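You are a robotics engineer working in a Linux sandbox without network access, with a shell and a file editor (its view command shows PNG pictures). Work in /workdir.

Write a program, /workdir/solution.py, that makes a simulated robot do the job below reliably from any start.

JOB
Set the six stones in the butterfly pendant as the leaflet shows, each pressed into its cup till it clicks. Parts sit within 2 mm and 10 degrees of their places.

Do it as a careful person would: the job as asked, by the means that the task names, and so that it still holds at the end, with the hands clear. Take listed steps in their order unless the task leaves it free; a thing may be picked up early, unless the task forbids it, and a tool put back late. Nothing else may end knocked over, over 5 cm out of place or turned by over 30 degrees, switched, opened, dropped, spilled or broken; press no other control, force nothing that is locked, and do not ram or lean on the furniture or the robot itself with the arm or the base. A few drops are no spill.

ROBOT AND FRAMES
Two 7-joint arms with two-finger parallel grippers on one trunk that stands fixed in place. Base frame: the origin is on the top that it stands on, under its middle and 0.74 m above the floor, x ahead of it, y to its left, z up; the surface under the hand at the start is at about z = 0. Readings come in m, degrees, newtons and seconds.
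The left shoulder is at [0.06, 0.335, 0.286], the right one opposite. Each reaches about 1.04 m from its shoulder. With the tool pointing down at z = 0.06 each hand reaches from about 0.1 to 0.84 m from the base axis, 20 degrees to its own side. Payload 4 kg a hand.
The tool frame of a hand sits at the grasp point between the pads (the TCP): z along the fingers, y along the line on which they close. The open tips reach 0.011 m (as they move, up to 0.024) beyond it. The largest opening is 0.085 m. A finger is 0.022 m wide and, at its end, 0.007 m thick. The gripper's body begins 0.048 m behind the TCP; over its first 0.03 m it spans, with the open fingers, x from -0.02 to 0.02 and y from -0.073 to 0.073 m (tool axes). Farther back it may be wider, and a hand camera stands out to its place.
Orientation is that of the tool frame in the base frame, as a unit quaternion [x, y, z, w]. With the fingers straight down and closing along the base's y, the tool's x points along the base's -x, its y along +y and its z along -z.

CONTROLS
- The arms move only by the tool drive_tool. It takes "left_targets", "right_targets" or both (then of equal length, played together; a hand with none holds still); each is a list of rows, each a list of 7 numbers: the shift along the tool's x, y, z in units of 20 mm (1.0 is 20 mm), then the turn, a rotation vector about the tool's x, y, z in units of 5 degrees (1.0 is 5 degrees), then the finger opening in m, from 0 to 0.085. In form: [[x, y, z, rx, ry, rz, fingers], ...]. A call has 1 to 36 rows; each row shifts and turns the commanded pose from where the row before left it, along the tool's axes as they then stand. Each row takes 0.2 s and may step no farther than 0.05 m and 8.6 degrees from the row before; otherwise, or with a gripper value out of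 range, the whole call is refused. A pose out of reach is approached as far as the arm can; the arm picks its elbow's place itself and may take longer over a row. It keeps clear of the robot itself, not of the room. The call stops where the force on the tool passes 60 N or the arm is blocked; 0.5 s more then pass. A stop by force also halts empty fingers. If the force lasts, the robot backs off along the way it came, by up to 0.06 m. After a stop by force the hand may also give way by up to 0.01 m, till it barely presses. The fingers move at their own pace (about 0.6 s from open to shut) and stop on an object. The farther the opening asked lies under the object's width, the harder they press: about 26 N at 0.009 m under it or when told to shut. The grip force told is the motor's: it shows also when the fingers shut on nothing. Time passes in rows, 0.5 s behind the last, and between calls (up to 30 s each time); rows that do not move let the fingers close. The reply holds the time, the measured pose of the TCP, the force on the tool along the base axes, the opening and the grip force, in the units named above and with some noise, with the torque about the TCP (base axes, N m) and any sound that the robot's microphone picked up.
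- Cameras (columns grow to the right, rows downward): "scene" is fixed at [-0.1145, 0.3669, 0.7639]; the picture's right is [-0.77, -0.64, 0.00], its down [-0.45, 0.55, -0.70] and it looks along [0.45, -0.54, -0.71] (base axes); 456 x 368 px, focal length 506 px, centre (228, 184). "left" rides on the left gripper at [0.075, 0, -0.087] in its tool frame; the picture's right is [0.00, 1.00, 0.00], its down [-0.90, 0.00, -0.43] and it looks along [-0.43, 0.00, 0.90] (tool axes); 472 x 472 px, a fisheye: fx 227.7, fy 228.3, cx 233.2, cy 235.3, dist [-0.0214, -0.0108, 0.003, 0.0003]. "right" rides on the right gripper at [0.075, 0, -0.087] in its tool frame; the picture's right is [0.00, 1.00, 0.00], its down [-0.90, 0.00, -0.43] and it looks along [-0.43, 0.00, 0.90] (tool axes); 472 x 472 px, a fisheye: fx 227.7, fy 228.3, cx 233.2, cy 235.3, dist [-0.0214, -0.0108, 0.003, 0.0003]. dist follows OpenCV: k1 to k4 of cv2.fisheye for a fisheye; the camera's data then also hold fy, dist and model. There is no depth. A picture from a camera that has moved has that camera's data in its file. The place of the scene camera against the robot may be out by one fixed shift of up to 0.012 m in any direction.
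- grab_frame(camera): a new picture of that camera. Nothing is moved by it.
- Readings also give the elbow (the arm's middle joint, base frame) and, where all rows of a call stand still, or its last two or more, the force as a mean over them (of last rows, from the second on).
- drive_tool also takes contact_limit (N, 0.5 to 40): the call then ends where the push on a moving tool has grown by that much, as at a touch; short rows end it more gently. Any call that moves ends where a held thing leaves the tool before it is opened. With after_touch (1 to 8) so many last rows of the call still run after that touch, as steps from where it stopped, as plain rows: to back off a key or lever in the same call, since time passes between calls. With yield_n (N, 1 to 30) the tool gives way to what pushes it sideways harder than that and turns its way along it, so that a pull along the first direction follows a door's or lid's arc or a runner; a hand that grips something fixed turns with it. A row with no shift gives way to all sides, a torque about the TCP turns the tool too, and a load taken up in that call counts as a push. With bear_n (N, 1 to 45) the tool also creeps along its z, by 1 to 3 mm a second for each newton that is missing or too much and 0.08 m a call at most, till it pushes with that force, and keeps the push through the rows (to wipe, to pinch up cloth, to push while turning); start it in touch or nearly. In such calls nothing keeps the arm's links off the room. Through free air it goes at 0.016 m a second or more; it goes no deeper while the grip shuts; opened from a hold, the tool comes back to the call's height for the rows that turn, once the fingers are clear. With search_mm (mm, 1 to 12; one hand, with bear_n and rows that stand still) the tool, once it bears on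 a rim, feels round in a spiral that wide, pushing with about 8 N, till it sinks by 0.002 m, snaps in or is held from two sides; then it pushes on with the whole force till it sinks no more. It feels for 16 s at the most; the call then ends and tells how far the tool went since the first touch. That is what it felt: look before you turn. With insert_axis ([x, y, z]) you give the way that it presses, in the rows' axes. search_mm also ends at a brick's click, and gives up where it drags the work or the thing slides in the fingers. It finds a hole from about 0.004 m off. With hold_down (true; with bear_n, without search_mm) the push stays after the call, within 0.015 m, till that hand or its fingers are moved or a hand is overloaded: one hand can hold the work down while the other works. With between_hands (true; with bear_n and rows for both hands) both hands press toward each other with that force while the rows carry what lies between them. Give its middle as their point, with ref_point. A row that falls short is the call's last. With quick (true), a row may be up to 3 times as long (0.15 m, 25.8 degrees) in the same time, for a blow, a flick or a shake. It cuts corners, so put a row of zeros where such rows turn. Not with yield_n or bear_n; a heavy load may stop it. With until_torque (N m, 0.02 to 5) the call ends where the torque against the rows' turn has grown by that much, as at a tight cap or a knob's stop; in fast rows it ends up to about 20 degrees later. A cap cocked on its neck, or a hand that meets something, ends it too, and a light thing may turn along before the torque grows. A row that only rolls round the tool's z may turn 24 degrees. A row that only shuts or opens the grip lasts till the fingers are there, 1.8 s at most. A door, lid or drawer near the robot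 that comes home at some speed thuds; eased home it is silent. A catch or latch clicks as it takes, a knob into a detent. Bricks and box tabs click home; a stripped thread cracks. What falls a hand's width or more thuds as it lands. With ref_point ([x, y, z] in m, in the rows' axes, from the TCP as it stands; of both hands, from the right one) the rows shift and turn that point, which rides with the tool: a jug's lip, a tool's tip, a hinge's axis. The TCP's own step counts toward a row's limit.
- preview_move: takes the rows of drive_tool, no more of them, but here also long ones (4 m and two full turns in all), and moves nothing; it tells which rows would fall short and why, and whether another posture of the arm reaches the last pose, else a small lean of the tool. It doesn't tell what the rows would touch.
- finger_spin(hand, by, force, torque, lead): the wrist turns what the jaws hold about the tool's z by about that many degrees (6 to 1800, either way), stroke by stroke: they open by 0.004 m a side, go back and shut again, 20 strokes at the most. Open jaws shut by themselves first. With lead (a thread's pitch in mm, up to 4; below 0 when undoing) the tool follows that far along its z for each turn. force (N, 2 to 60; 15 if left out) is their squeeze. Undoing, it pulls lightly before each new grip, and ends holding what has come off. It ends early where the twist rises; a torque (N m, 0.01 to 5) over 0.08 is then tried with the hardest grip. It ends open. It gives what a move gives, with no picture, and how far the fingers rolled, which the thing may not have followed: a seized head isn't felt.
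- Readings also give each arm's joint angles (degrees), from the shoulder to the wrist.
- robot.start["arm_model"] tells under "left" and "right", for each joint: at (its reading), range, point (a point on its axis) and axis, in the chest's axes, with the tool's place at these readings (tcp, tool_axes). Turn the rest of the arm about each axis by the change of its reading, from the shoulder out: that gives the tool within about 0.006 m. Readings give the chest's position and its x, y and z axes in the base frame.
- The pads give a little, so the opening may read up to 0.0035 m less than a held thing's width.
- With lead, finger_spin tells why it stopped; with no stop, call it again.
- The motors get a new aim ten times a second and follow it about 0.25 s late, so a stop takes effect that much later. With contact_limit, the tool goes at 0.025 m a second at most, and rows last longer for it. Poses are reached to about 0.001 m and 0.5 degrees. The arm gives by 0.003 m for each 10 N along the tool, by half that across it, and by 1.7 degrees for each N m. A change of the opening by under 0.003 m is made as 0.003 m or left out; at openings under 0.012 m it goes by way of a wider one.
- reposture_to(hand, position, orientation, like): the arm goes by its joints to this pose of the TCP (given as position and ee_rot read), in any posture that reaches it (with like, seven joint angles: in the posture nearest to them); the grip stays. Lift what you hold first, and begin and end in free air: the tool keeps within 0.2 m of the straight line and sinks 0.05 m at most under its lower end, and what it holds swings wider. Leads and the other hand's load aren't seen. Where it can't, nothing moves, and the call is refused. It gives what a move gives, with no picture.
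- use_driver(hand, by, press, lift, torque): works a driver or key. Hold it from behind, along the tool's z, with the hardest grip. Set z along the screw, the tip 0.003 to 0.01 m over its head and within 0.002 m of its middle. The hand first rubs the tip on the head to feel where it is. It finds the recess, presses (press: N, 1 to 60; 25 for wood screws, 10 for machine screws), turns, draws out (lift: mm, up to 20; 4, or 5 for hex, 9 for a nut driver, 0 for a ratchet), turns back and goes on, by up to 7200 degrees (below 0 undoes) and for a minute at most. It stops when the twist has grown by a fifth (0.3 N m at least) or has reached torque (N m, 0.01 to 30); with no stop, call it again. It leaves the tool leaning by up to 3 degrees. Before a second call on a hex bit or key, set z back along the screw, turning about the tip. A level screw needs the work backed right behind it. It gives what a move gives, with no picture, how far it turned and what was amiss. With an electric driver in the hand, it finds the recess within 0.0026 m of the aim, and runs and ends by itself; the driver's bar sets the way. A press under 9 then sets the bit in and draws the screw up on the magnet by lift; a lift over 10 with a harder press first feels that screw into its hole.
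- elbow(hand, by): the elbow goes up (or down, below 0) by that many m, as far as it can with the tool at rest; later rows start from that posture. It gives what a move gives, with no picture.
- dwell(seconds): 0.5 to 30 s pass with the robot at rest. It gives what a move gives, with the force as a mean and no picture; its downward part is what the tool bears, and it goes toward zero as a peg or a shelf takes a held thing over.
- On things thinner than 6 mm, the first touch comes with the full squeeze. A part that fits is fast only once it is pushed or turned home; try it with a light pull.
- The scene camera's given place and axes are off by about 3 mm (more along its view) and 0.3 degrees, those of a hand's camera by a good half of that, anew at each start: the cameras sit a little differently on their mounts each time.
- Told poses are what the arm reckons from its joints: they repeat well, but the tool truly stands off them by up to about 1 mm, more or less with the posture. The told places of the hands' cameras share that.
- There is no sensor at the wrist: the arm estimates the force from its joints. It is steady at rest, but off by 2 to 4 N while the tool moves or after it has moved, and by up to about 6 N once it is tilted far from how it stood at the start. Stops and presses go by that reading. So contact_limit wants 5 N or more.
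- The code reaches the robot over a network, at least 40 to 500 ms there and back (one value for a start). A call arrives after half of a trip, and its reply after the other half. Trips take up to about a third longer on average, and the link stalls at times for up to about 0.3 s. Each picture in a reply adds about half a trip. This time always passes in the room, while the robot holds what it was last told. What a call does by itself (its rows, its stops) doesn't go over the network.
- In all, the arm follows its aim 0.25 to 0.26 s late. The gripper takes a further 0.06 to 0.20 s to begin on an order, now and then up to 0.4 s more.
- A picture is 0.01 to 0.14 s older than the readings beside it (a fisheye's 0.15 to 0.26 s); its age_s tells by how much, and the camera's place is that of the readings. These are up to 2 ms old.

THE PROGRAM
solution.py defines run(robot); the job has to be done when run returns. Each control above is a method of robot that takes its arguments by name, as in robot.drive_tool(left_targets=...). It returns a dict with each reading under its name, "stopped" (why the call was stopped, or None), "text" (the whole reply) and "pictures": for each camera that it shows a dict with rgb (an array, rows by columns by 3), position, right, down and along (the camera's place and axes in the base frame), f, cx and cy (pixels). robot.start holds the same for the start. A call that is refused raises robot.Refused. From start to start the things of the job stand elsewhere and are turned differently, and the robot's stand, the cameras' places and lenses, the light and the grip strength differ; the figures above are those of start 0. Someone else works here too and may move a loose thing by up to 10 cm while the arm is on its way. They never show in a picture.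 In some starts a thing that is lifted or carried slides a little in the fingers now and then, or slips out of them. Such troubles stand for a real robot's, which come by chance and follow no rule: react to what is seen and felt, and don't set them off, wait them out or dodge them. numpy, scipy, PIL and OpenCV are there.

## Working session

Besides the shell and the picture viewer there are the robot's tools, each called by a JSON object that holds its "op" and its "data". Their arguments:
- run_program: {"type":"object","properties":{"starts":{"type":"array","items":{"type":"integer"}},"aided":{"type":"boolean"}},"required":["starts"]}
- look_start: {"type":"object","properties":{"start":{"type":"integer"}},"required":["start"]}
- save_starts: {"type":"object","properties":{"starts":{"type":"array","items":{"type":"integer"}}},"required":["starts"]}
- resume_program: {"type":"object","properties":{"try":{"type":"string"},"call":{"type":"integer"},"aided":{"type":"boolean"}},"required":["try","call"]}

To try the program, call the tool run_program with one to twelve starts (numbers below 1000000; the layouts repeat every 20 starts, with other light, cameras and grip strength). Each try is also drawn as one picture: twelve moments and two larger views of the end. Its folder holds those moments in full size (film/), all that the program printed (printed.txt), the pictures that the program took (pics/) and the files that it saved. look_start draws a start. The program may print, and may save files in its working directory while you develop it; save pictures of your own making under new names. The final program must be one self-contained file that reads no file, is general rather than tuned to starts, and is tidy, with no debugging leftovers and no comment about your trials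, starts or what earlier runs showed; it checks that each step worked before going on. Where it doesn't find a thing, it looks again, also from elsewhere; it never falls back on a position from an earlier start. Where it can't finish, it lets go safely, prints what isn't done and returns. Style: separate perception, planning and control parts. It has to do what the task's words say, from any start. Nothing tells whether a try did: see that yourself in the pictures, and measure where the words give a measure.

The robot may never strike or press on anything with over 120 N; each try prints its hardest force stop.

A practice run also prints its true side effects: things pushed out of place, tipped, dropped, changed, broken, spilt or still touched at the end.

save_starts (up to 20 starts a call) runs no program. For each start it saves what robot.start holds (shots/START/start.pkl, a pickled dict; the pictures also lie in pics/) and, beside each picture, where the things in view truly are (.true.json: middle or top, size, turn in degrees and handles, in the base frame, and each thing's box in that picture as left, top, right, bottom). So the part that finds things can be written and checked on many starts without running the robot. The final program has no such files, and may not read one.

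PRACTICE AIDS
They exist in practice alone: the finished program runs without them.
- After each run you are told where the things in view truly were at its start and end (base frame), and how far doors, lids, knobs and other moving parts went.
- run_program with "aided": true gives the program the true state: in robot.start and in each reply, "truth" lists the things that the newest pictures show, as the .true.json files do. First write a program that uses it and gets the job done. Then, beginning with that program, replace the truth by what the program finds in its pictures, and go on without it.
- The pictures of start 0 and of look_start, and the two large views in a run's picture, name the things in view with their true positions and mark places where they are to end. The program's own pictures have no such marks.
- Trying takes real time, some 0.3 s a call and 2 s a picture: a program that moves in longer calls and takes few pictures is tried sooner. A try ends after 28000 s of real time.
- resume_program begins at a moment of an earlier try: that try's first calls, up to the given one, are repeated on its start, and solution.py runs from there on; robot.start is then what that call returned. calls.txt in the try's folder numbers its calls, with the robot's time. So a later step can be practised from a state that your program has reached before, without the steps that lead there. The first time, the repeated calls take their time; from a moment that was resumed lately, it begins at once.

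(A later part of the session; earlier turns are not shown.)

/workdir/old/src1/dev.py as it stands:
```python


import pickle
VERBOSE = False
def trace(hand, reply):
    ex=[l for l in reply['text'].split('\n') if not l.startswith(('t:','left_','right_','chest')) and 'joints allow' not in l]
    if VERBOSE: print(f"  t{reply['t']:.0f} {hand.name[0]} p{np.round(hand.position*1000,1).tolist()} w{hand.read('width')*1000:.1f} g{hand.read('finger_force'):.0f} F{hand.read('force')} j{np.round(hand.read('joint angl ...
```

```bash
cd /workdir && cat src/b_perc3.py src/c_plan0.py src/c_plan1.py
```

```text
def stone_evidence(views, kind, centres, axes, spacing, on_wood):
    """How much of the views (in square millimetres each) a stone explains in each of these poses.

    The foot is a mirror and the pearl nearly so: they look pale where they show the ceiling."""
    middles, areas, top = stone_facets(kind, spacing)
    turned = np.swapaxes(axes, -1, -2)
    points, areas = middles @ turned + centres[:, None], areas @ turned * 1e6
    normals, total = unit(areas), 0
    for view in views:
        sight = unit(view.eye - centres)[:, None]
        facing = (normals * sight).sum(-1)
        rise = 2 * facing * normals[..., 2] - sight[..., 2]
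        skyward = np.clip(0.5 + 2 * rise, 0, 1)
        if kind == "pearl":
            cool = view.sample("cool", points)
            if on_wood:
                expected = np.where(top, 0.125 + 0.1 * rise, 0.14 + 0.135 * rise)
            else:
                expected = np.where(top, 0.23, 0.52 - 0.24 * skyward)
            as_ground = np.minimum(np.minimum(np.abs(cool), np.clip(0.64 - cool, 0, None)), PC)
            look = (as_ground ** 2 - np.minimum(np.abs(cool - expected), PC) ** 2) / PC ** 2
            look = look * view.sample("pure", points) + PG * view.sample("grey", points) * np.where(top, -1, 1)
        else:
            look = np.where(top, view.sample(kind, points), FW * view.sample("pale", points) * skyward)
        total += (look * np.maximum((areas * sight).sum(-1), 0)).sum(-1)
    return total / len(views)


PG, PC, FW = 0.3, 0.18, 0.7


def stone_axes(lean, tilt, spin):
    """Axes of a stone that is spun about its own axis and tilted towards a heading."""
    return Rotation.from_euler("ZYZ", np.stack([lean, tilt, spin], -1), degrees=True).as_matrix()


def refine_stone(views, bench, stone, steps, spacing, halvings):
    """Shift and turn a stone by such steps (x, y, z; degrees about them) to fit the views.

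    Where its height is free, it has to stay in touch with what it lies on."""
    on_wood = stone.base < BOARD_TOP / 2
    slack = 0.0035 if bench.on_block(stone.centre) else 0.0005

    def poses(trials):
        return trials[:, :3], Rotation.from_rotvec(trials[:, 3:], degrees=True).as_matrix() @ stone.axes

    def score(trials):
        centres, axes = poses(trials)
        value = stone_evidence(views, stone.kind, centres, axes, spacing, on_wood)
        if steps[2] > 0:
            points = stone_facets(stone.kind, 0.002)[0] @ np.swapaxes(axes, -1, -2) + centres[:, None]
            gap = np.abs(bench.ground_distance(points).min(-1))
            value -= 50 * face_area(stone.kind) * np.clip(gap - slack, 0, None)
        return value

    best, value = climb(score, [*stone.centre, 0, 0, 0], steps, halvings)
    centres, axes = poses(best[None])
    return value, Stone(stone.kind, centres[0], axes[0])


def face_area(kind):
    return np.pi * np.prod(RADII[kind]) * 1e6


def fit_stone(views, bench, kind, near):
    """The evidence for a stone of this kind near a point, and the pose that explains the views best.

    On open ground it stands, lies on its side or is upside down; by a step or a stone it may lean."""
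    oval = Stone(kind, near).oval
    levels = np.unique(bench.floor(near + scattered(1, 1, 100) * max(RADII[kind])))
    levels = np.union1d(levels, [CUP_FLOOR] if levels[-1] == RIM_TOP else [])
    propped = len(levels) > 1 or any(0.008 < np.linalg.norm(other.centre - near) < max(RADII[kind]) + other.radii[0]
                                     for other in bench.stones())
    shifts = grid(*[np.linspace(-0.006, 0.006, 5)] * 2).reshape(-1, 3)

    def best_of(leans, tilts, spins, level, free):
        rough = []
        for axes in stone_axes(*np.array(list(product(leans, tilts, spins)), float).T):
            centres = shifts + [*near[:2], level + resting_height(kind, axes)]
            scores = stone_evidence(views, kind, centres, axes[None], 0.002, level == 0)
            rough.append((scores.max(), Stone(kind, centres[scores.argmax()], axes)))
        steps = np.array([0.001, 0.001, 0.001 * free, 6 * free, 6 * free, 6 * (len(leans) > 1)])
        closer = [refine_stone(views, bench, stone, steps, 0.002, 2)
                  for _, stone in sorted(rough, key=itemgetter(0))[-4:]]
        return max(closer, key=itemgetter(0)) + (steps, 0.94 if free else 1)

    compass = range(0, 360, 30)
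    options = [best_of(compass if tilt == 90 else compass[:6 if oval else 1], [tilt], [90], level, False)
               for level, tilt in product(levels, (0, 90, 180))]
    if propped:
        options.append(best_of(compass, (25, 55, 135), (0, 45, 90, 135) if oval else [0], levels[0], True))
    finals = []
    for _, stone, steps, trust in sorted(options, key=itemgetter(0))[-3:]:
        value, stone = refine_stone(views, bench, stone, steps / 3, 0.001, 3)
        finals.append((value * trust, stone))
    fit_stone.last = finals
    return max(finals, key=itemgetter(0))


def identify(views, bench, kinds, near):
    """The stone of one of these kinds that lies near a point, or None."""
    views = [view for view in views if view.sample("seen", near[None, None]) > 0.99]
    views = sorted(views, key=lambda view: np.linalg.norm(view.eye - near))[:4]
    fits = [fit_stone(views, bench, kind, near) for kind in kinds] if views else []
    fits = [(value, stone) for value, stone in fits if stone.distance(near * [1, 1, 0] + UP * stone.centre[2]) < 0.003]
    if not fits:
        return None
    value, stone = max(fits, key=itemgetter(0))
    least = 0.4 if stone.kind == "pearl" else 0.2 if stone.tilt > 135 else 0.05
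    identify.last = value / face_area(stone.kind)
    return stone if value > least * face_area(stone.kind) else None


def spot_stones(views, bench, middle, reach):
    """The loose stones that the views show within this reach of a point."""
    cell = 0.0015
    span = np.arange(-reach - 0.03, reach + 0.03, cell)
    xs = middle[0] + span
    points = grid(xs[(xs > -0.1) & (xs < bench.block.origin[0] + WORK_SPACE[0])], middle[1] + span)
    points[..., 2] = bench.floor(points) + 0.008
    searched = bench.tall_distance(points) > 0.003
    for stone in bench.seated():
        searched &= stone.distance(points) > 0.001
    within = np.linalg.norm((points - middle)[..., :2], axis=-1) < reach
    ring = np.hypot(*np.indices((33, 33)) - 16)
    ring = ((ring > 13) & (ring < 16.5)).astype(np.float32)
    kinds = {kind for cup, (kind, _) in enumerate(CUPS) if cup not in bench.filled}
    stones = []
    for look in [kind for kind in ("teal", "purple", "pink") if kind in kinds] + ["pale"]:
        strength = np.zeros(points.shape[:2], np.float32)
        for view in views:
            patch = cv2.morphologyEx(view.sample(look, points), cv2.MORPH_OPEN, np.ones((3, 3), np.uint8))
            patch = cv2.GaussianBlur(np.maximum(patch, 0) * searched, (0, 0), 0.004 / cell)
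            if look == "pale":
                ground = np.maximum(view.sample("wood", points), view.sample("felt", points))
                patch *= cv2.filter2D(ground, -1, ring / ring.sum()) > 0.1
            strength = np.maximum(strength, patch)
        peaks = np.argwhere((strength == ndimage.maximum_filter(strength, 13)) & (strength > 0.2) & within)
        for peak in sorted(map(tuple, peaks), key=lambda peak: -strength[peak])[:10]:
            if all(other.distance(points[peak]) > 0.003 for other in stones):
                stone = identify(views, bench, sorted(kinds) if look == "pale" else [look], points[peak])
                spot_stones.log.append((look, points[peak].round(3).tolist(), round(float(strength[peak]), 2), stone and stone.kind, round(float(identify.last), 2)))
                if stone and all(other.distance(stone.centre) > 0.002 for other in stones + bench.seated()):
                    stones.append(stone)
    return stones
spot_stones.log = []
identify.last = 0


# ======================================================================================
# Planning
# ======================================================================================

def shoulder(hand):
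    return np.array([0.06, 0.33 * SIDE[hand], 0.286])


def raised_elbow(hand, wrist):
    """Where the elbow is when it stands as high as it can."""
    span = wrist - shoulder(hand)
    length = np.clip(np.linalg.norm(span, axis=-1, keepdims=True), 0.15, UPPER_ARM + FOREARM - 1e-4)
    along = unit(span)
    foot = (UPPER_ARM ** 2 - FOREARM ** 2 + length ** 2) / (2 * length)
    out = np.sqrt(np.maximum(UPPER_ARM ** 2 - foot ** 2, 0))
    return shoulder(hand) + along * foot + unit(UP - along * along[..., 2:]) * out


def wrist_of(pose):
    return pose[..., :3] - WRIST_TO_TCP * pose_axes(pose)[..., 2]


def wrist_roll(hand, pose):
    """The last joint's angle: its two stops meet at 180 either way, where the camera faces the shoulder."""
    return 180 - SIDE[hand] * (pose[..., 3] - heading(wrist_of(pose) - shoulder(hand)))


def upright_joints(hand, pose):
    """The joint angles for a tool that points straight down, with the elbow as high as it can be."""
    wrist = wrist_of(pose)
    elbow, outward = raised_elbow(hand, wrist), unit((wrist - shoulder(hand)) * [1, 1, 0])
    upper, lower = (np.degrees(np.arctan2(link @ outward, link[2])) for link in (elbow - shoulder(hand), wrist - elbow))
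    return np.array([-SIDE[hand] * heading(outward), upper, 0, lower - upper, 0, 180 - lower,
                     wrapped(wrist_roll(hand, pose))])


def posture(hand, pose):
    """The span from shoulder to wrist, the wrist's bend, and the forearm's distance from the trunk."""
    wrist = wrist_of(pose)
    elbow = raised_elbow(hand, wrist)
    bend = np.degrees(np.arccos(np.clip((unit(wrist - elbow) * pose_axes(pose)[..., 2]).sum(-1), -1, 1)))
    trunk = np.min([np.linalg.norm((elbow + (wrist - elbow) * share)[..., :2], axis=-1)
                    for share in np.linspace(0, 1, 5)], axis=0)
    return np.linalg.norm(wrist - shoulder(hand), axis=-1), bend, trunk


def in_reach(hand, pose, slack=0.0):
    span, bend, trunk = posture(hand, pose)
    return (span > 0.256 - slack) & (span < 0.70 + slack) & (bend < 109 + 500 * slack) & (trunk > 0.09 - slack)


def strain(hand, pose):
    """0 for an easy posture, more near the arm's limits, infinite out of reach."""
    span, bend, trunk = posture(hand, pose)
    stop = 180 - np.abs(wrapped(wrist_roll(hand, pose)))
    excess = np.clip([(0.29 - span) / 0.03, (bend - 95) / 12, (30 - stop) / 10, (0.13 - trunk) / 0.03], 0, None)
    return np.where(in_reach(hand, pose) & (stop > 9), excess.sum(0), np.inf)


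def clearance(bench, pose, opening, but=None):
    """Least gap between the hand and the things; its bulky parts count as 3 mm larger."""
    centres, radii = hand_spheres(opening)
    points = pose[..., None, :3] + centres @ np.swapaxes(pose_axes(pose), -1, -2)
    return (bench.distance(points, but) - np.where(radii > 0, radii + 0.003, 0)).min(-1)


def effort(arm, poses):
    """The cost of taking these poses: their strain, the turn to them, and their likeness to failed ones."""
    cost = strain(arm.name, poses) + np.abs(wrapped(poses[..., 3] - arm.aim[3])) / 200
    for failed in arm.shunned:
        change = poses - failed
        apart = np.linalg.norm(change[..., :3], axis=-1) / 0.06 + np.hypot(wrapped(change[..., 3]), change[..., 4]) / 40
        cost += 6 * np.clip(1 - apart, 0, None)
    return cost


def stances(*choices):
    """Ways to look at a point: the tool's yaw and pitch; how far ahead of, beside and under the camera it lies."""
    return np.array(list(product(*choices)), float)


SURVEY_STANCES = stances(range(-20, 21, 10), [0], [0.045], [0], [0.3])
SEARCH_STANCES = stances(range(0, 360, 20), (0, 20), (0.0, 0.05, 0.1), [0], (0.17, 0.2))
PENDANT_STANCES = stances(range(0, 360, 15), [0], [0.03], [0], [0.14])
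CLOSE_STANCES = stances(range(0, 360, 15), (-25, 0, 20), (0.0, 0.03, 0.06), (-0.06, 0, 0.06), (0.09, 0.125, 0.16))


def plan_view(bench, arm, point, choices, eyes):
    """A pose that shows a point from close by and from another side than these eyes did, or None."""
    yaw, pitch, ahead, aside, height = choices.T
    forward = np.stack([np.cos(np.radians(yaw)), np.sin(np.radians(yaw)), 0 * yaw], -1)
    eye = point - forward * ahead[:, None] - np.cross(UP, forward) * aside[:, None] + UP * height[:, None]
    axes = tool_axes(yaw, pitch)
    poses = np.column_stack([eye - axes @ CAMERA_MOUNT, yaw, pitch])
    sight = np.einsum("nij,ni->nj", axes, unit(point - eye))
    forward_angle = np.degrees(np.arctan2(-sight[:, 0], sight[:, 2]))
    in_view = (sight @ [-0.43, 0, 0.9] > 0.66) & (forward_angle < np.where(aside == 0, 42, 22))
    cost = effort(arm, poses) + np.linalg.norm(point - eye, axis=1) / 0.05
    if eyes:
        likeness = (unit(eye - point) @ unit(np.array(eyes) - point).T).max(1)
        cost -= np.minimum(np.degrees(np.arccos(np.clip(likeness, -1, 1))), 50) / 12
    keep = in_view & np.isfinite(cost)
    poses, cost = poses[keep], cost[keep]
    keep = (clearance(bench, poses, WIDE_OPEN) > 0.012) & (clearance(bench, poses, 0.02) > 0.009)
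    return poses[keep][cost[keep].argmin()] if keep.any() else None


def path_through(corners, step=0.03):
    """Evenly spaced poses from the first corner (left out) to the last, each within one row of the one before."""
    legs = []
    for start, goal in zip(corners, corners[1:]):
        change = goal - start
        count = max(np.linalg.norm(change[:3]) / step, np.hypot(change[3], change[4]) / 8)
        legs += list(np.linspace(start, goal, int(np.ceil(count - 1e-6)) + 1)[1:])
    return np.array(legs or corners[-1:])


def plan_route(bench, arm, goal, opening):
    """A low way that stays in reach and leaves room for a stone under the fingers, or None.

    The tool turns about the vertical at one place only; returns the corners before and after that turn."""
    def room(poses):
        return clearance(bench, shifted(poses, -UP * 0.018), opening).min()

    start, roll = arm.aim, wrist_roll(arm.name, goal)
    goal = goal + [0, 0, 0, SIDE[arm.name] * (roll - wrapped(roll)), 0]
    most_roll = max(174, abs(wrist_roll(arm.name, start)) + 1)
    hub = np.array([0.3, 0.07 * SIDE[arm.name], 0])
    for lift, (x, y, z) in product((0.0, 0.015, 0.03, 0.05, 0.08, 0.12, 0.17), (start[:3], goal[:3], hub)):
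        level = min(start[2], goal[2]) + lift
        first, last = (shifted(pose, UP * max(level - pose[2], 0)) for pose in (start, goal))
        least = min(0.006, room(np.array([first, last])) - 0.0005)
        turn = [np.array([x, y, max(z, level), yaw, 0]) for yaw in (start[3], goal[3])]
        way = path_through([first, *turn, last], 0.01)
        if (least > 0.0005 and in_reach(arm.name, way, slack=0.006).all()
                and np.abs(wrist_roll(arm.name, np.array([*way, *turn]))).max() < most_roll and room(way) >= least):
            return [start, first, turn[0]], [turn[1], last, goal]
    return None


@dataclass
class Grasp:
    """A tool pose that takes a stone, and the stone as the hand then holds it (in the tool frame)."""
    pose: np.ndarray
    held: Stone
    width: float
    skew: float                      # of the closing line from the nearest way that holds the stone still
    cost: float
    put_pitch: float = None          # at which to put it on the felt; None: it goes straight into a cup


def crowding(bench, poses, width, spare, but=None):
    """The cost of a tight place for fingers that go between this width and a spare opening."""
    def tight(gap):
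        return np.where(gap > 0.001, (np.clip(0.004 - gap, 0, None) / 0.0015) ** 2, np.inf)

    gap = np.minimum(clearance(bench, poses, width, but), clearance(bench, poses, width + spare, but))
    return tight(gap) + tight(clearance(bench, shifted(poses, UP * 0.003), width + spare, but))


def pad_contacts(stone, way):
    """Where a pad touches a stone from a direction given in the stone's axes, from its middle."""
    rim = unit(way[:2] * stone.radii) * stone.radii * (abs(way[2]) < 0.95)
    heights = np.linspace(WALL_HEIGHT * (way[2] > 0.2), WALL_HEIGHT * (way[2] > -0.2), 5) - STONE_HEIGHT / 2
    return np.column_stack([np.tile(rim, (5, 1)), heights]) @ stone.axes.T


def list_grasps(bench, arm, stone, pitches, depths, most_skew):
    """The grasps that hold a stone well enough and clear all else."""
    pitch, along, depth = np.array(list(product(pitches, np.linspace(-0.0075, 0.0075, 7), depths))).T
    lined_up = heading(stone.axes.T[np.abs(stone.axes[2]) < 0.99])[:, None] + np.arange(0, 360, 90)
    grasps = []
    for yaw in np.unique(np.append(np.arange(0, 360, 10), lined_up).round(1) % 360):
        way = tool_axes(yaw, 0)[:, 1] @ stone.axes
        aligned = np.abs(way) if stone.oval else [np.hypot(*way[:2]), abs(way[2])]
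        skew = np.degrees(np.arccos(min(max(aligned), 1)))
        if skew > most_skew:
            continue
        width = float(stone_extent(stone.kind, way) + stone_extent(stone.kind, -way))
        axes = tool_axes(yaw, pitch)
        middle = np.column_stack([along, 0 * along, tip_reach(width) - depth])
        poses = np.column_stack([stone.centre - np.einsum("nij,nj->ni", axes, middle), 0 * pitch + yaw, pitch])
        contacts = np.array([pad_contacts(stone, side * way) @ axes + middle[:, None] for side in (-1, 1)])
        hold = np.minimum(PAD_HALF_WIDTH - np.abs(contacts[..., 0]), tip_reach(width) - contacts[..., 2]).max(2).min(0)
        cost = (effort(arm, poses) + (np.clip(0.005 - hold, 0, None) / 0.002) ** 2 + np.abs(along) / 0.006
                + np.abs(pitch) / 50 + min(skew / 4, 5) + 3 * (stone.oval and abs(way[0]) > 0.9))
        keep = (hold > 0.0024) & np.isfinite(cost)
        poses, cost = poses[keep], cost[keep] + crowding(bench, poses[keep], width, GRIP_SPARE, stone)
        grasps += [Grasp(pose, stone.seen_from(pose[:3], pose_axes(pose)), width, skew, value)
                   for pose, value in zip(poses, cost) if np.isfinite(value)]
    return sorted(grasps, key=attrgetter("cost"))


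def poses_placing(held, centres, yaws, pitch):
    """The tool poses that bring a held stone's middle to these places."""
    return np.column_stack([centres - tool_axes(yaws, pitch) @ held.centre, yaws, np.full(len(yaws), pitch)])


def poses_setting(bench, held, cup):
    """The tool poses in which a held stone rests in a cup, ready to be pressed."""
    lined_up = bench.pendant.yaw - heading(tool_axes(0, 0) @ held.axes[:, 0])
    yaws = lined_up + np.array([0, 180]) if held.oval else np.arange(0, 360, 5)
    return poses_placing(held, bench.stone_in_cup(cup).centre + UP * CLICK_TRAVEL, yaws, 0)


def rate_settings(bench, arm, grasp):
    """The tool poses in which a held stone rests in a cup that is due, and their costs."""
    poses = np.concatenate([poses_setting(bench, grasp.held, cup) for cup in bench.due_cups()])
    return poses, effort(arm, poses) + crowding(bench, poses, grasp.width, RELEASE_SPARE)


def plan_setting(bench, arm, grasp):
    poses, cost = rate_settings(bench, arm, grasp)
    return poses[cost.argmin()] if np.isfinite(cost.min()) else None


def fall_height(grasps, pitches):
    """How far the finger tips keep the held stone off a level surface, for each grasp and pitch."""
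    up = tool_axes(0, pitches)[:, 2]
    middles, axes = np.array([grasp.held.centre for grasp in grasps]), np.array([grasp.held.axes for grasp in grasps])
    lowest_tip = tip_reach(np.array([[grasp.width] for grasp in grasps])) * up[:, 2] - PAD_HALF_WIDTH * np.abs(up[:, 0])
    return np.clip(middles @ up.T - lowest_tip + 0.0015 - stone_extent(grasps[0].held.kind, -up @ axes), 0, None)


def plan_staging(bench, arm, grasp, pitch):
    """The tool pose that puts a held stone on a free part of the felt at this pitch, or None."""
    held, up = grasp.held, tool_axes(0, pitch)[2]
    height = stone_extent(held.kind, -up @ held.axes) + fall_height([grasp], np.array([pitch]))[0, 0]
    x, y, yaw = np.array(list(product((-0.055, 0, 0.055), (-0.17, -0.135, -0.1, 0.1, 0.135, 0.17),
                                      range(0, 360, 15)))).T
    centres = bench.board.to_base(np.column_stack([x, y, 0 * x + BOARD_TOP + height]))
    poses = poses_placing(held, centres, yaw, pitch)
    room = np.min([np.ones(len(poses))] + [stone.distance(centres) for stone in bench.loose], axis=0)
    cost = (effort(arm, poses) + np.linalg.norm(poses[:, :2] - arm.aim[:2], axis=1) / 0.2
            + np.clip(0.06 - room, 0, None) / 0.01 + np.abs(x) / 0.1)
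    keep = (room > 0.03) & np.isfinite(cost)
    poses, cost = poses[keep], cost[keep]
    keep = clearance(bench, shifted(poses, UP * 0.004), grasp.width + GRIP_SPARE) > 0.005
    return poses[keep][cost[keep].argmin()] if keep.any() else None


def plan_righting(bench, arm, stone, grasps):
    """The best of these grasps for moving a stone to the open felt, with the pitch that leaves it there
    on its foot; failing that on its side if it was upside down, or else as it was."""
    pitches = np.arange(-40, 73, 4)
    up = tool_axes(0, pitches)[:, 2] @ np.array([grasp.held.axes for grasp in grasps])
    tilt = np.degrees(np.arccos(np.clip(up[..., 2], -1, 1)))
    foot = 1 / np.maximum(np.linalg.norm(unit(up[..., :2]) / stone.radii, axis=-1), 1 / stone.radii[0])
    safe_tilt = np.degrees(np.arctan2(foot, STONE_HEIGHT / 2)) - 18
    pick_pitch, skew, cost = np.array([[grasp.pose[4], grasp.skew, grasp.cost] for grasp in grasps]).T[..., None]
    outcome = np.where(np.abs(pitches - pick_pitch) < 1, 25, np.inf)
    outcome = np.where((skew < 12) & (np.abs(tilt - 90) < 8) & (stone.tilt > 110), 8 + np.abs(tilt - 90) / 2, outcome)
    outcome = np.where((skew < 12) & (tilt < safe_tilt), 3 * (tilt / safe_tilt) ** 2, outcome)
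    cost = cost + outcome + (fall_height(grasps, pitches) / 0.002) ** 2 + (pitches / 55) ** 2
    bench = replace(bench, loose=[other for other in bench.loose if other is not stone])
    while np.isfinite(cost.min()):
        row, column = np.unravel_index(cost.argmin(), cost.shape)
        if plan_staging(bench, arm, grasps[row], pitches[column]) is not None:
            return replace(grasps[row], cost=cost[row, column], put_pitch=pitches[column])
        cost[:, column] = np.inf
    return None


def plan_pick(bench, arm, stone):
    """The best grasp for bringing a stone a step nearer to its cup, or None."""
    on_felt = abs(stone.base - BOARD_TOP) < 0.001
    if stone.tilt < 3 and (on_felt or stone.base < 0.001 and stone.kind != "pearl"):
        best_at_offset = {}
        for grasp in list_grasps(bench, arm, stone, [0], [0], 0.5):
            if grasp.width < 2 * stone.radii[1] + 0.001 and grasp.cost < 9:
                best_at_offset.setdefault(round(grasp.held.centre[0], 4), grasp)
        others = replace(bench, loose=[other for other in bench.loose if other is not stone])
        options = [replace(grasp, cost=grasp.cost + rate_settings(others, arm, grasp)[1].min())
                   for grasp in best_at_offset.values()]
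        if options:
            best = min(options, key=attrgetter("cost"))
            return best if np.isfinite(best.cost) else None
    for most_skew in (12, 90):
        grasps = list_grasps(bench, arm, stone, np.arange(-40, 41, 8), np.arange(-0.002, 0.0101, 0.0015), most_skew)
        best = plan_righting(bench, arm, stone, grasps) if grasps else None
        if best:
            return replace(best, cost=best.cost + 8)
    return None
```

```bash
cd /workdir && cat src/d_ctrl.py src/e_job.py
```

```text
# ======================================================================================
# Control
# ======================================================================================

HOVER = 0.04                         # the last stretch down to a stone or a cup is straight and by feel
TOUCH, HELD_PRESS, TIP_PRESS = 8, 18, 55     # newtons


class Setback(Exception):
    """A step did not go as planned; the job looks again and goes on."""


class Hand(Arm):
    """One arm with its gripper and camera. It keeps track of the pose that it was told to take."""

    def __init__(self, robot, name):
        super().__init__(name, np.zeros(5))
        self.robot, self.reading = robot, robot.start
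        self.opening = self.width
        self.clicks, self.mount, self.grasp = 0, None, None
        self.aim[3] = heading(self.position - shoulder(name)) + SIDE[name] * (180 - self.read("joint angles")[6])
        self.resume_from_here()

    def read(self, what):
        return self.reading[f"{self.name}_{what}"]

    @property
    def position(self):
        return np.array(self.read("position"))

    @property
    def axes(self):
        return Rotation.from_quat(self.read("ee_rot")).as_matrix()

    @property
    def width(self):
        return min(self.read("width"), WIDE_OPEN)

    @property
    def loaded(self):
        return self.opening == 0 and self.width > 0.005

    def resume_from_here(self):
        axes = self.aim_axes = self.axes
        yaw = self.aim[3] + wrapped(heading(axes[:, 1]) - 90 - self.aim[3])
        self.aim = np.array([*self.position, yaw, np.degrees(np.arctan2(axes[2, 0], -axes[2, 2]))])

    def targets(self, poses):
        position, axes, rows = self.aim[:3], self.aim_axes, []
        for pose in poses:
            turn = Rotation.from_matrix(axes.T @ pose_axes(pose)).as_rotvec(degrees=True)
            rows.append([float(v) for v in (*(axes.T @ (pose[:3] - position) / 0.02), *(turn / 5), self.opening)])
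            position, axes = pose[:3], pose_axes(pose)
        return {f"{self.name}_targets": rows}

    def call(self, control, **arguments):
        try:
            reply = getattr(self.robot, control)(**arguments)
        except self.robot.Refused as refusal:
            raise Setback(f"{control} was refused: {refusal}") from refusal
        heard = [line for line in reply["text"].splitlines() if line.startswith("heard")]
        self.clicks += any("snap" in line or "click" in line for line in heard)
        if f"{self.name}_position" in reply:
            self.reading = reply
        return reply

    def play(self, poses, **options):
        """Drive through these poses; returns why the move was stopped, or None."""
        for first in range(0, len(poses), 36):
            part = poses[first:first + 36]
            stopped = self.call("drive_tool", **self.targets(part), **options)["stopped"]
            self.aim, self.aim_axes = part[-1].copy(), pose_axes(part[-1])
            if stopped:
                self.resume_from_here()
                return stopped
        return None

    def line_to(self, pose):
        return path_through([self.aim, np.array([*pose[:3], self.aim[3] + wrapped(pose[3] - self.aim[3]), pose[4]])])

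    def can_follow(self, poses):
        picked = poses[np.unique(np.linspace(0, len(poses) - 1, 36).round().astype(int))]
        return "short" not in self.call("preview_move", **self.targets(picked))["text"]

    def follow(self, poses):
        """Go through free air."""
        self.check_arrival(self.play(poses))

    def check_arrival(self, stopped):
        goal, miss = self.aim, np.linalg.norm(self.position - self.aim[:3])
        twist = np.degrees(Rotation.from_matrix(self.axes.T @ self.aim_axes).magnitude())
        if stopped or miss > 0.002 or twist > 1:
            self.resume_from_here()
        if stopped or miss > 0.006 or twist > 3:
            self.shunned.append(goal)
            raise Setback(f"the {self.name} hand didn't arrive ({stopped or 'it fell short'})")

    def raise_elbow(self):
        sag = raised_elbow(self.name, wrist_of(self.aim))[2] - self.read("elbow")[2]
        if sag > 0.025:
            self.call("elbow", hand=self.name, by=float(min(sag + 0.02, 0.3)))

    def turn_to(self, pose):
        """Turn the tool on the spot by the joints: rows would swing the elbow out."""
        joints = upright_joints(self.name, pose)
        if abs(pose[3] - self.aim[3]) > 0.01 or np.abs(joints - self.read("joint angles")).max() > 15:
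            reply = self.call("reposture_to", hand=self.name, position=pose[:3].tolist(), like=joints.tolist(),
                              orientation=Rotation.from_matrix(pose_axes(pose)).as_quat().tolist())
            self.aim, self.aim_axes = pose.copy(), pose_axes(pose)
            self.check_arrival(reply["stopped"])

    def pass_through(self, corners, further=0.0):
        """Follow straight lines, elbow high, if the arm can do that and then go this far down."""
        way = path_through(corners)
        if np.abs(way - self.aim).max() > 1e-6:
            if not self.can_follow(np.array([*way, shifted(way[-1], -UP * further)])):
                return False
            for stage in np.array_split(way, 1 + int(np.ptp(way[:, 4]) // 30)):
                self.follow(stage)
                self.raise_elbow()
        return True

    def travel(self, bench, goal, above=0.0):
        """Go to a pose, or to this far above it, clear of all things; False if there is no way."""
        route = plan_route(bench, self, shifted(goal, UP * above), self.width)
        if route and self.pass_through(route[0]):
            self.turn_to(route[1][0])
            if self.pass_through([self.aim, *route[1]], above):
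                return True
        self.shunned.append(goal)
        return False

    def rise(self, height=HOVER):
        self.follow(self.line_to(shifted(self.aim, UP * height)))

    def lower(self, pose):
        """Go straight to a pose by feel; returns how far above it the tool stays."""
        self.play(self.line_to(pose), contact_limit=TOUCH)
        return self.position[2] - pose[2]

    def set_opening(self, opening):
        self.opening = float(np.clip(opening, 0, WIDE_OPEN))
        self.play(self.aim[None])

    def look(self):
        self.call("dwell", seconds=0.5)
        picture = self.call("grab_frame", camera=self.name)["pictures"][self.name]
        view = View(picture, self.position, self.axes, self.width)
        return view if self.mount is None else view.remount(self.mount)

    def pick(self, grasp, stone):
        """From above a stone: take it and lift it."""
        if self.lower(grasp.pose) > 0.0015:
            self.rise()
            self.shunned.append(grasp.pose)
            raise Setback(f"the fingers met something on their way down to the {stone.kind} stone")
        held = stone.seen_from(self.position, self.aim_axes)
        held.centre[1] = 0
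        self.set_opening(0)
        self.grasp = replace(grasp, held=held)
        self.rise()
        if not self.loaded:
            raise Setback(f"the fingers came up without the {stone.kind} stone")

    def release(self, spare):
        self.set_opening(self.width + spare)
        self.grasp = None
        self.rise()

    def enter(self, pose):
        """From above a cup: lower the held stone into it. False if it stays on the rim."""
        goal = pose
        for _ in range(3):
            self.lower(shifted(goal, UP * 0.005))
            goal = shifted(goal, 0.7 * (pose[:3] - self.position) * [1, 1, 0])
            if self.lower(shifted(goal, -UP * 0.002)) < 0.002 + 0.0011:
                return True
        return False

    def press(self, force):
        """Push down in small steps till it clicks, the force is reached or the tool sinks; then ease off."""
        clicks, top = self.clicks, self.position[2]
        for _ in range(30):
            if self.clicks > clicks or self.read("force")[2] > force or top - self.position[2] > 0.002:
                break
            if self.play(self.line_to(shifted(self.aim, -UP * 0.0015))):
                break
        self.play(self.line_to(shifted(self.aim, UP * (self.position[2] - self.aim[2]))))


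# ======================================================================================
# The job
# ======================================================================================

class Job:
    """Looks, takes the leaflet's next stone one step nearer to its cup, and looks again."""

    def __init__(self, robot):
        self.robot = robot
        self.hands = {name: Hand(robot, name) for name in SIDE}
        self.hand, self.bench = self.hands["right"], None
        self.surveyed, self.vacant = False, []

    def run(self):
        tries = Counter()
        while not (self.bench and not self.bench.due_cups()):
            done = len(self.bench.filled) if self.bench else 0
            tries[done] += 1
            if tries[done] > 20:
                break
            try:
                self.advance()
            except Setback as setback:
                print(f"Looking again: {setback}.")
                self.surveyed = False
        self.finish()

    def advance(self):
        if self.bench is None:
            self.find_board()
        if self.bench.idle is None:
            self.park(self.hands[OTHER[self.hand.name]])
        if self.hand.loaded:
            self.put_down(self.hand.grasp.put_pitch or 0)
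        if not self.surveyed:
            self.survey()
        stone = self.choose_stone()
        if plan_view(self.bench, self.hand, stone.centre, CLOSE_STANCES, []) is None:
            return self.change_hands()
        stone, views = self.examine(stone)
        for cup in self.bench.due_cups():
            if stone.tilt < 10 and np.linalg.norm(stone.centre - self.bench.stone_in_cup(cup).centre) < 0.0025:
                return self.press_home(cup)
        grasp = plan_pick(self.bench, self.hand, stone)
        if self.other_hand_is_better(stone, grasp):
            return self.change_hands()
        self.take(stone, grasp, views)
        if self.hand.grasp.put_pitch is None:
            return self.set_stone()
        return self.put_down(self.hand.grasp.put_pitch)

    def finish(self):
        """Let go of what is held, clear the hand away and tell what isn't done."""
        with suppress(Setback):
            if self.hand.loaded:
                self.hand.lower(shifted(self.hand.aim, -UP * self.hand.aim[2]))
                self.hand.release(RELEASE_SPARE)
            if self.bench:
                self.park(self.hand)
        missing = [kind for cup, (kind, _) in enumerate(CUPS) if not self.bench or cup not in self.bench.filled]
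        print(f"Not set: {', '.join(missing)}." if missing else "All six stones are set.")

    # ---- Getting about ----

    def reach(self, plan, above=0.0):
        """Travel to the pose that a plan gives; where the arm can't take it, plan anew."""
        for _ in range(8):
            pose = plan()
            if pose is None:
                break
            if self.hand.travel(self.bench, pose, above):
                return pose
        raise Setback(f"the {self.hand.name} hand found no way")

    def park(self, hand):
        self.bench.idle = None if self.bench.idle == hand.name else self.bench.idle
        if not hand.travel(self.bench, self.bench.parking(hand.name)):
            raise Setback(f"the {hand.name} hand found no way to its parking place")
        self.bench.idle = hand.name

    def change_hands(self):
        self.park(self.hand)
        self.hand, self.surveyed = self.hands[OTHER[self.hand.name]], False

    def other_hand_is_better(self, stone, grasp):
        if grasp and grasp.put_pitch is None and grasp.cost < 4:
            return False
        other = plan_pick(replace(self.bench, idle=self.hand.name), self.hands[OTHER[self.hand.name]], stone)
        if not grasp and not other:
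            raise Setback(f"neither hand can take the {stone.kind} stone")
        return not grasp or bool(other) and other.cost < grasp.cost - 3

    # ---- Looking ----

    def look_at(self, point, choices, count=1):
        views = []
        for _ in range(count):
            self.reach(lambda: plan_view(self.bench, self.hand, point, choices, [view.eye for view in views]))
            if self.hand.opening < WIDE_OPEN:
                self.hand.set_opening(WIDE_OPEN)
            views.append(self.hand.look())
        return views

    def find_board(self):
        """Find the board from where the hands are, and draw them back from the leaflet behind it."""
        views = [View(self.hand.call("grab_frame", camera="scene")["pictures"]["scene"])]
        middle = find_felt(views + [hand.look() for hand in self.hands.values()])
        if middle is None:
            for hand in self.hands.values():
                hand.raise_elbow()
                roll = wrist_roll(hand.name, hand.aim)
                hand.turn_to(hand.aim + [0, 0, 0, SIDE[hand.name] * (roll - (roll + 100) % 340 + 170), 0])
            raise Setback("the board isn't in sight")
        for hand in self.hands.values():
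            hand.follow(hand.line_to(shifted(hand.aim, [min(middle[0] + 0.08 - hand.aim[0], 0), 0, 0])))
            hand.raise_elbow()
        self.bench = Bench(Place(middle, 0.0), Place(middle + [0.13, 0, 0], 0.0))

    def survey(self):
        """Look over the whole board: where the block, the leaflet and the loose stones are."""
        bench = self.bench
        views = [view for side in np.array([-1, 1]) * -SIDE[self.hand.name]
                 for view in self.look_at(bench.block.origin + [0, 0.13 * side, 0], SURVEY_STANCES)]
        middle = find_felt(views)
        block = find_block(views, bench.block.origin if middle is None else middle)
        leaflet = block and find_leaflet(views, block)
        if not leaflet:
            raise Setback("the board and the leaflet don't show clearly")
        bench.block, bench.leaflet = block, leaflet
        self.inspect_pendant(views)
        self.note_stones(views, bench.block.origin, 0.45)
        self.surveyed = True

    def inspect_pendant(self, far_views=()):
        """Measure the pendant's place. A hand's first look also measures how its camera sits."""
        bench, hand = self.bench, self.hand
        first = hand.mount is None
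        views = self.look_at(bench.block.origin + UP * RIM_TOP, PENDANT_STANCES, 3 if first else 2)
        fit = fit_block([*views, *far_views], bench.block, np.append(CAMERA_MOUNT, np.zeros(3)) if first else None)
        if fit is None:
            raise Setback("the block isn't where it was")
        bench.block, hand.mount = fit[0], fit[1] if first else hand.mount
        play, match = fit_pendant(views, bench.block, bench.filled)
        if match < 0.1:
            raise Setback("the pendant doesn't show on its block")
        bench.play = play
        return views

    def note_stones(self, views, middle, reach):
        """Replace what is known of the loose stones near a point by what these views show."""
        bench = self.bench
        found = spot_stones([view.blank_fixtures(bench) for view in views], bench, middle, reach)
        bench.loose = found + [stone for stone in bench.loose if np.linalg.norm(stone.centre - middle) > reach
                               and all(other.distance(stone.centre) > 0.002 for other in found)]
        return found

    def search(self, kind):
        """Look all round the board from closer by, till a stone of this kind shows."""
        for ahead, aside in ((0, 0), (0.1, 0.1), (0.08, 0.28), (-0.08, 0.28), (-0.12, 0.1),
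                             (-0.12, -0.1), (-0.08, -0.28), (0.08, -0.28), (0.1, -0.1)):
            point = self.bench.block.origin + [ahead, aside, 0]
            with suppress(Setback):
                found = self.note_stones(self.look_at(point, SEARCH_STANCES, 2), point, 0.14)
                if any(stone.kind == kind for stone in found):
                    return

    def choose_stone(self):
        """The loose stone for the step that is due, the handiest first."""
        kind = CUPS[self.bench.due_cups()[0]][0]

        def candidates():
            return [stone for stone in self.bench.loose if stone.kind == kind
                    and all(np.linalg.norm(stone.centre - place) > 0.01 for place in self.vacant)]

        if not candidates():
            self.vacant.clear()
            self.search(kind)
        if not candidates():
            raise Setback(f"no {kind} stone is in sight")
        return min(candidates(), key=lambda stone: np.linalg.norm(stone.centre - self.hand.position)
                   - self.bench.on_block(stone.centre))

    def examine(self, stone):
        """A stone as it shows from three sides, and those views."""
        views = self.look_at(stone.centre, CLOSE_STANCES, 3)
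        found = [other for other in self.note_stones(views, stone.centre, 0.045) if other.kind == stone.kind]
        if not found:
            self.vacant.append(stone.centre)
            raise Setback(f"the {stone.kind} stone isn't where it was")
        return min(found, key=lambda other: np.linalg.norm(other.centre - stone.centre)), views

    # ---- Handling ----

    def take(self, stone, grasp, views):
        hand = self.hand
        hand.set_opening(grasp.width + GRIP_SPARE)
        if not hand.travel(self.bench, grasp.pose, HOVER):
            raise Setback(f"the {hand.name} hand found no way to the {stone.kind} stone")
        last = hand.look().blank_fixtures(self.bench)
        _, seen = refine_stone([*views, last], self.bench, stone, [0.0003, 0.0003, 0, 0, 0, 0], 0.001, 3)
        hand.pick(replace(grasp, pose=shifted(grasp.pose, seen.centre - stone.centre)), seen)
        self.bench.loose = [other for other in self.bench.loose if other is not stone]
        if grasp.put_pitch is None and abs(hand.width - grasp.width) > 0.0008:
            raise Setback(f"the {stone.kind} stone sits askew in the fingers")

    def put_down(self, pitch):
        """Put the held stone on a free part of the felt."""
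        hand, held = self.hand, self.hand.grasp.held
        if plan_staging(self.bench, hand, hand.grasp, pitch) is None:
            pitch = hand.grasp.pose[4]
        pose = self.reach(lambda: plan_staging(self.bench, hand, hand.grasp, pitch), HOVER)
        if hand.lower(pose) > 0.008:
            hand.rise()
            hand.shunned.append(pose)
            raise Setback("something is in the way on the felt")
        hand.release(GRIP_SPARE)
        self.bench.loose.append(held.carried_to(pose[:3], pose_axes(pose)))

    def set_stone(self):
        """Carry the held stone to its cup and press it in."""
        bench, hand = self.bench, self.hand
        pose = self.reach(lambda: plan_setting(bench, hand, hand.grasp), HOVER)
        fit = fit_block([hand.look()], bench.block)
        if fit is None:
            raise Setback("the block isn't where it was")
        bench.block = fit[0]
        cup = min(bench.due_cups(), key=lambda cup: np.linalg.norm(bench.stone_in_cup(cup).centre - pose[:3]))
        pose = min(poses_setting(bench, hand.grasp.held, cup), key=lambda other: abs(wrapped(other[3] - pose[3])))
        clicks = hand.clicks
        if not hand.enter(pose) or not hand.loaded:
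            hand.rise()
            raise Setback(f"the {CUPS[cup][0]} stone didn't go into its cup")
        if hand.clicks == clicks:
            hand.press(HELD_PRESS)
        hand.release(RELEASE_SPARE)
        if hand.clicks == clicks:
            return self.press_home(cup)
        return self.confirm(cup)

    def press_home(self, cup):
        """Press a stone that rests in its cup with the closed finger tips."""
        hand, stone = self.hand, self.bench.stone_in_cup(cup)
        poses = np.array([[*stone.centre + UP * (STONE_HEIGHT / 2 + CLICK_TRAVEL + tip_reach(0)), yaw, 0]
                          for yaw in range(0, 360, 15)])
        pose = self.reach(lambda: poses[effort(hand, poses).argmin()], HOVER)
        hand.set_opening(0)
        clicks = hand.clicks
        if abs(hand.lower(shifted(pose, -UP * 0.003)) - 0.003) < 0.002:
            hand.press(TIP_PRESS)
        hand.rise()
        if hand.clicks == clicks:
            raise Setback(f"the {stone.kind} stone didn't click")
        self.confirm(cup)

    def confirm(self, cup):
        """Count a stone that has clicked as set, and check that it shows in its cup."""
        bench = self.bench
        bench.filled.append(cup)
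        bench.loose = [stone for stone in bench.loose if bench.stone_in_cup(cup).distance(stone.centre) > 0]
        self.inspect_pendant()


def run(robot):
    Job(robot).run()
```

```bash
cd /workdir && cat src/dev.py lab.py snaps.py mont.py crops.py; ls runs; ls runs/011_start3 | head -40
```

```text
import pickle, time
VERBOSE = False
SAVE = True
TRUTH = {}
def r1(v, k=1000): return np.round(np.asarray(v, float) * k, 1).tolist()
LOG = open('log.txt', 'w')
def log(*a, show=False):
    print(*a, file=LOG, flush=True)
    if show or VERBOSE: print(*a)
def wrap(cls, name):
    def deco(f):
        old = getattr(cls, name)
        setattr(cls, name, lambda self, *a, **k: f(old, self, *a, **k))
    return deco
N = [0, 'x', 0.0]
@wrap(Hand, 'call')
def _(old, h, control, **k):
    r = old(h, control, **k)
    N[2] = r.get('t', N[2])
    ex = [l for l in r['text'].split('\n') if not l.startswith(('t:', 'left_', 'right_', 'chest')) and 'joints allow' not in l and l != 'taken']
    if control == 'grab_frame':
        N[0] += 1
        if SAVE and k['camera'] != 'scene':
            d = dict(r); d['last'] = {a: b for a, b in h.reading.items() if a != 'pictures'}; d['mount'] = h.mount
            b = JOB[0].bench
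            if b: d['bench'] = dict(block=(b.block.origin, b.block.yaw), leaflet=(b.leaflet.origin, b.leaflet.yaw), play=(b.play.origin, b.play.yaw), filled=list(b.filled), idle=b.idle, loose=[(s.kind, s.centre, s.axes) for s in b.loose])
            pickle.dump(d, open(f'snap_{N[0]:03d}_{N[1]}_{h.name}.pkl', 'wb'))
        TRUTH['last'] = r.get('truth') or []
        log(f'  snap {N[0]} {N[1]}')
    elif control == 'preview_move':
        if 'short' in r['text']: log('  preview:', r['text'][:300])
    elif control != 'dwell' or ex:
        log(f"  t{r['t']:.0f} {control[:5]} {h.name[0]} p{r1(h.position)} w{h.read('width')*1000:.1f} g{h.read('finger_force'):.0f} F{h.read('force')} j{np.round(h.read('joint angles')).astype(int).tolist()} ez{h.read('elbow')[2]:.2f}", *ex)
    return r
JOB = []
@wrap(Job, 'run')
def _(old, j):
    JOB.append(j); t0 = time.process_time(); old(j); log(f'end t={N[2]:.0f} cpu={time.process_time()-t0:.0f}', show=True)
for _n in ('survey', 'inspect_pendant', 'search', 'examine', 'take', 'put_down', 'set_stone', 'press_home', 'change_hands'):
    def _f(old, j, *a, _n=_n, **k):
        N[1] = _n.split('_')[0] + (a[0].kind if _n in ('examine', 'take') else '')
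        log(f'== {_n} t={N[2]:.0f}', show=_n in ('search', 'press_home', 'change_hands'))
        if _n == 'take':
            s, g = a[:2]
            log(f'take {s.kind} {j.hand.name[0]} at {r1(s.centre)} tilt {s.tilt:.0f} yaw/pitch {r1(g.pose[3:],1)} put {g.put_pitch} along {g.held.centre[0]*1e3:.1f} skew {g.skew:.0f} cost {g.cost:.1f}', show=g.put_pitch is not None)
        try: return old(j, *a, **k)
        except Setback as e: log('SETBACK', _n, e); raise
    wrap(Job, _n)(_f)
@wrap(Job, 'note_stones')
def _(old, j, views, middle, reach):
    spot_stones.log.clear(); R = old(j, views, middle, reach)
    log('spotted', [(s.kind, r1(s.centre), round(s.tilt)) for s in R], spot_stones.log)
    T = [t for t in TRUTH['last'] if 'stone' in t['name']]
    if T: log('truth', [(t['name'][:4], t['centre'], t['tilt']) for t in T])
    return R
_refine = refine_stone
def refine_stone(views, bench, stone, steps, spacing, halvings):
    v, s = _refine(views, bench, stone, steps, spacing, halvings)
    if steps[0] == 0.0003 and halvings == 3 and N[1].startswith('take'):
        v1, s1 = _refine(views[-1:], bench, stone, steps, spacing, halvings)
        log('hover refit', stone.kind, 'all', round(v), r1((s.centre - stone.centre) @ views[-1].tool), 'single', round(v1), r1((s1.centre - stone.centre) @ views[-1].tool))
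    return v, s
_fp = fit_pendant
def fit_pendant(*a):
    p, m = _fp(*a); log('pendant', r1(p.origin), round(p.yaw, 1), 'match', round(m, 2), 'block', r1(a[1].origin), round(a[1].yaw, 2)); return p, m
_fb = fit_block
def fit_block(views, block, mount=None):
    r = _fb(views, block, mount)
    log('block', len(views), r and (r1(r[0].origin - block.origin), round(r[0].yaw - block.yaw, 2)), getattr(fit_block, 'last', (0, 0, 0))[1:]); return r
RES = []
@wrap(Hand, 'enter')
def _(old, h, pose):
    marks = []; lower = h.lower
    def spy(p):
        r = lower(p); marks.append(r1((h.position - pose[:3]) @ pose_axes(pose) * [1, 1, -1])); return r
    h.lower = spy
    try: ok = old(h, pose)
    finally: del h.lower
    log('enter', h.grasp.held.kind, f'w{h.width*1e3:.1f}', marks[1::2], ok, show=len(marks) > 2); RES.append(f'{h.grasp.held.kind[:3]}{marks[-1][2]}')
    return ok
@wrap(Hand, 'press')
def _(old, h, force):
    c = h.clicks; F = []; play = h.play
    def spy(*a, **k):
        r = play(*a, **k); F.append(h.read('force')[2]); return r
    h.play = spy
    try: old(h, force)
    finally: del h.play
    log('press', F, h.clicks - c); RES.append(f"{max(F):.0f}N{'' if h.clicks > c else '!'}")
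@wrap(Job, 'finish')
def _(old, j):
    old(j); log(*RES, show=True)
import glob,pickle,sys,os,time
from mont import mont
for _f in('a_model','b_perc','b_perc2','b_perc3','c_plan0','c_plan1'):
    if os.path.exists(f'/workdir/src/{_f}.py'): exec(compile(open(f'/workdir/src/{_f}.py').read(),_f,'exec'))
np.set_printoptions(precision=4,suppress=True,linewidth=200)
def lv(f):
    d=pickle.load(open(f,'rb'));h,p=list(d['pictures'].items())[0];L=d['last']
    v=View(p,np.array(L[h+'_position']),Rotation.from_quat(L[h+'_ee_rot']).as_matrix(),min(L[h+'_width'],.085));v.truth=d.get('truth');v.name=f;v.hand=h;return v
def sv(n):
    s=pickle.load(open(f'shots/{n}/start.pkl','rb'))
    return [View(s['pictures']['scene'])]+[View(s['pictures'][h],np.array(s[h+'_position']),Rotation.from_quat(s[h+'_ee_rot']).as_matrix()) for h in('left','right')]
def show(v):
    o=np.zeros((*v.seen.shape,3))
    for k,c in dict(wood=(40,70,90),felt=(110,40,0),pale=(255,255,255),teal=(150,220,0),pink=(150,100,255),purple=(255,0,170)).items(): o+=np.clip(v.looks[k],0,1)[...,None]*c
    r=v.lens['rgb'][...,::-1].copy();cv2.drawContours(r,cv2.findContours(v.seen,cv2.RETR_LIST,cv2.CHAIN_APPROX_NONE)[0],-1,(0,255,0),1)
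    return r,np.clip(o,0,255).astype(np.uint8)
import sys,pickle,glob,cv2,numpy as np
from mont import mont
def load(f):
    d=pickle.load(open(f,'rb'))
    return list(d['pictures'].values())[0] if 'pictures' in d else d
if __name__=='__main__':
    out,cols,scale,crop=sys.argv[1],int(sys.argv[2]),float(sys.argv[3]),eval(sys.argv[4])
    ims=[]
    for f in sys.argv[5:]:
        im=load(f)['rgb'][...,::-1].copy()
        if crop: im=im[crop[1]:crop[3],crop[0]:crop[2]].copy()
        im=cv2.resize(im,None,fx=scale,fy=scale,interpolation=cv2.INTER_CUBIC)
        cv2.putText(im,f.split('/')[-1][5:-4],(3,14),0,0.5,(0,255,255),1)
        ims.append(im)
    mont(ims,cols,out)
import sys,cv2,numpy as np
def mont(ims,cols,out,scale=1):
    ims=[cv2.imread(i) if isinstance(i,str) else i for i in ims]
    ims=[cv2.resize(i,None,fx=scale,fy=scale,interpolation=cv2.INTER_CUBIC) for i in ims]
    h=max(i.shape[0] for i in ims);w=max(i.shape[1] for i in ims)
    rows=(len(ims)+cols-1)//cols
    o=np.zeros((rows*h,cols*w,3),np.uint8)
    for k,i in enumerate(ims):
        if i.ndim==2:i=cv2.cvtColor(i,cv2.COLOR_GRAY2BGR)
        o[k//cols*h:k//cols*h+i.shape[0],k%cols*w:k%cols*w+i.shape[1]]=i
    cv2.imwrite(out,o)
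if __name__=='__main__':
    mont(sys.argv[4:],int(sys.argv[2]),sys.argv[1],float(sys.argv[3]))
from geo import *
import sys,glob
def crop(p,X,half=0.02,n=240):
    # rectified pinhole crop looking at X
    c=np.array(p['position']);d=X-c;L=np.linalg.norm(d);d/=L
    r=np.cross(d,[0,0,1.]);r/=np.linalg.norm(r)+1e-9;dn=np.cross(d,r)
    g=np.linspace(-half,half,n)
    P=X+g[None,:,None]*r+g[:,None,None]*dn
    uv=proj(p,P).astype(np.float32)
    return cv2.remap(p['rgb'],uv[...,0],uv[...,1],cv2.INTER_CUBIC)
if __name__=='__main__':
    ims=[]
    for f in sys.argv[2:]:
        d=pickle.load(open(f,'rb'));p=load(f)
        name=f.split('_')[-2]; kind=name.rstrip('0123456789')
        T=[t for t in d['truth'] if t['name'].startswith({'pearl':'cream'}.get(kind,kind))]
        t=min(T,key=lambda t:np.linalg.norm(np.array(t['centre'])-p['position']))
        im=crop(p,np.array(t['centre']),n=300)[...,::-1].copy()
        el=np.degrees(np.arcsin((p['position'][2]-t['centre'][2])/np.linalg.norm(np.array(t['centre'])-p['position'])))
        cv2.putText(im,f.split('/')[-1][5:-4]+f' {el:.0f}',(3,14),0,0.45,(0,255,255),1);ims.append(im)
    mont(ims,int(sys.argv[1]),'v/a.png')
002_start4
003_start4
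004_start3
005_start3
006_start3
007_start6
008_start13
008_start14
008_start15
008_start17
008_start18
008_start4
009_start3
010_start7
011_start3
011_start4
calls.txt
film
film.png
log.txt
pics
printed.txt
snap_002_x_left.pkl
snap_003_x_right.pkl
snap_004_survey_right.pkl
snap_005_survey_right.pkl
snap_006_inspect_right.pkl
snap_007_inspect_right.pkl
snap_008_inspect_right.pkl
snap_009_examinepurple_right.pkl
snap_010_examinepurple_right.pkl
snap_011_examinepurple_right.pkl
snap_012_survey_right.pkl
snap_013_survey_right.pkl
snap_014_inspect_right.pkl
snap_015_inspect_right.pkl
snap_016_examinepurple_right.pkl
snap_017_examinepurple_right.pkl
snap_018_examinepurple_right.pkl
snap_019_takepurple_right.pkl
snap_020_set_right.pkl
snap_021_inspect_right.pkl
snap_022_inspect_right.pkl
snap_023_examinepearl_right.pkl
snap_024_examinepearl_right.pkl
snap_025_examinepearl_right.pkl
snap_026_takepearl_right.pkl
snap_027_set_right.pkl
snap_028_inspect_right.pkl
snap_029_inspect_right.pkl
snap_030_examinepink_right.pkl
snap_031_examinepink_right.pkl
snap_032_examinepink_right.pkl
snap_033_survey_left.pkl
snap_034_survey_left.pkl
snap_035_inspect_left.pkl
```

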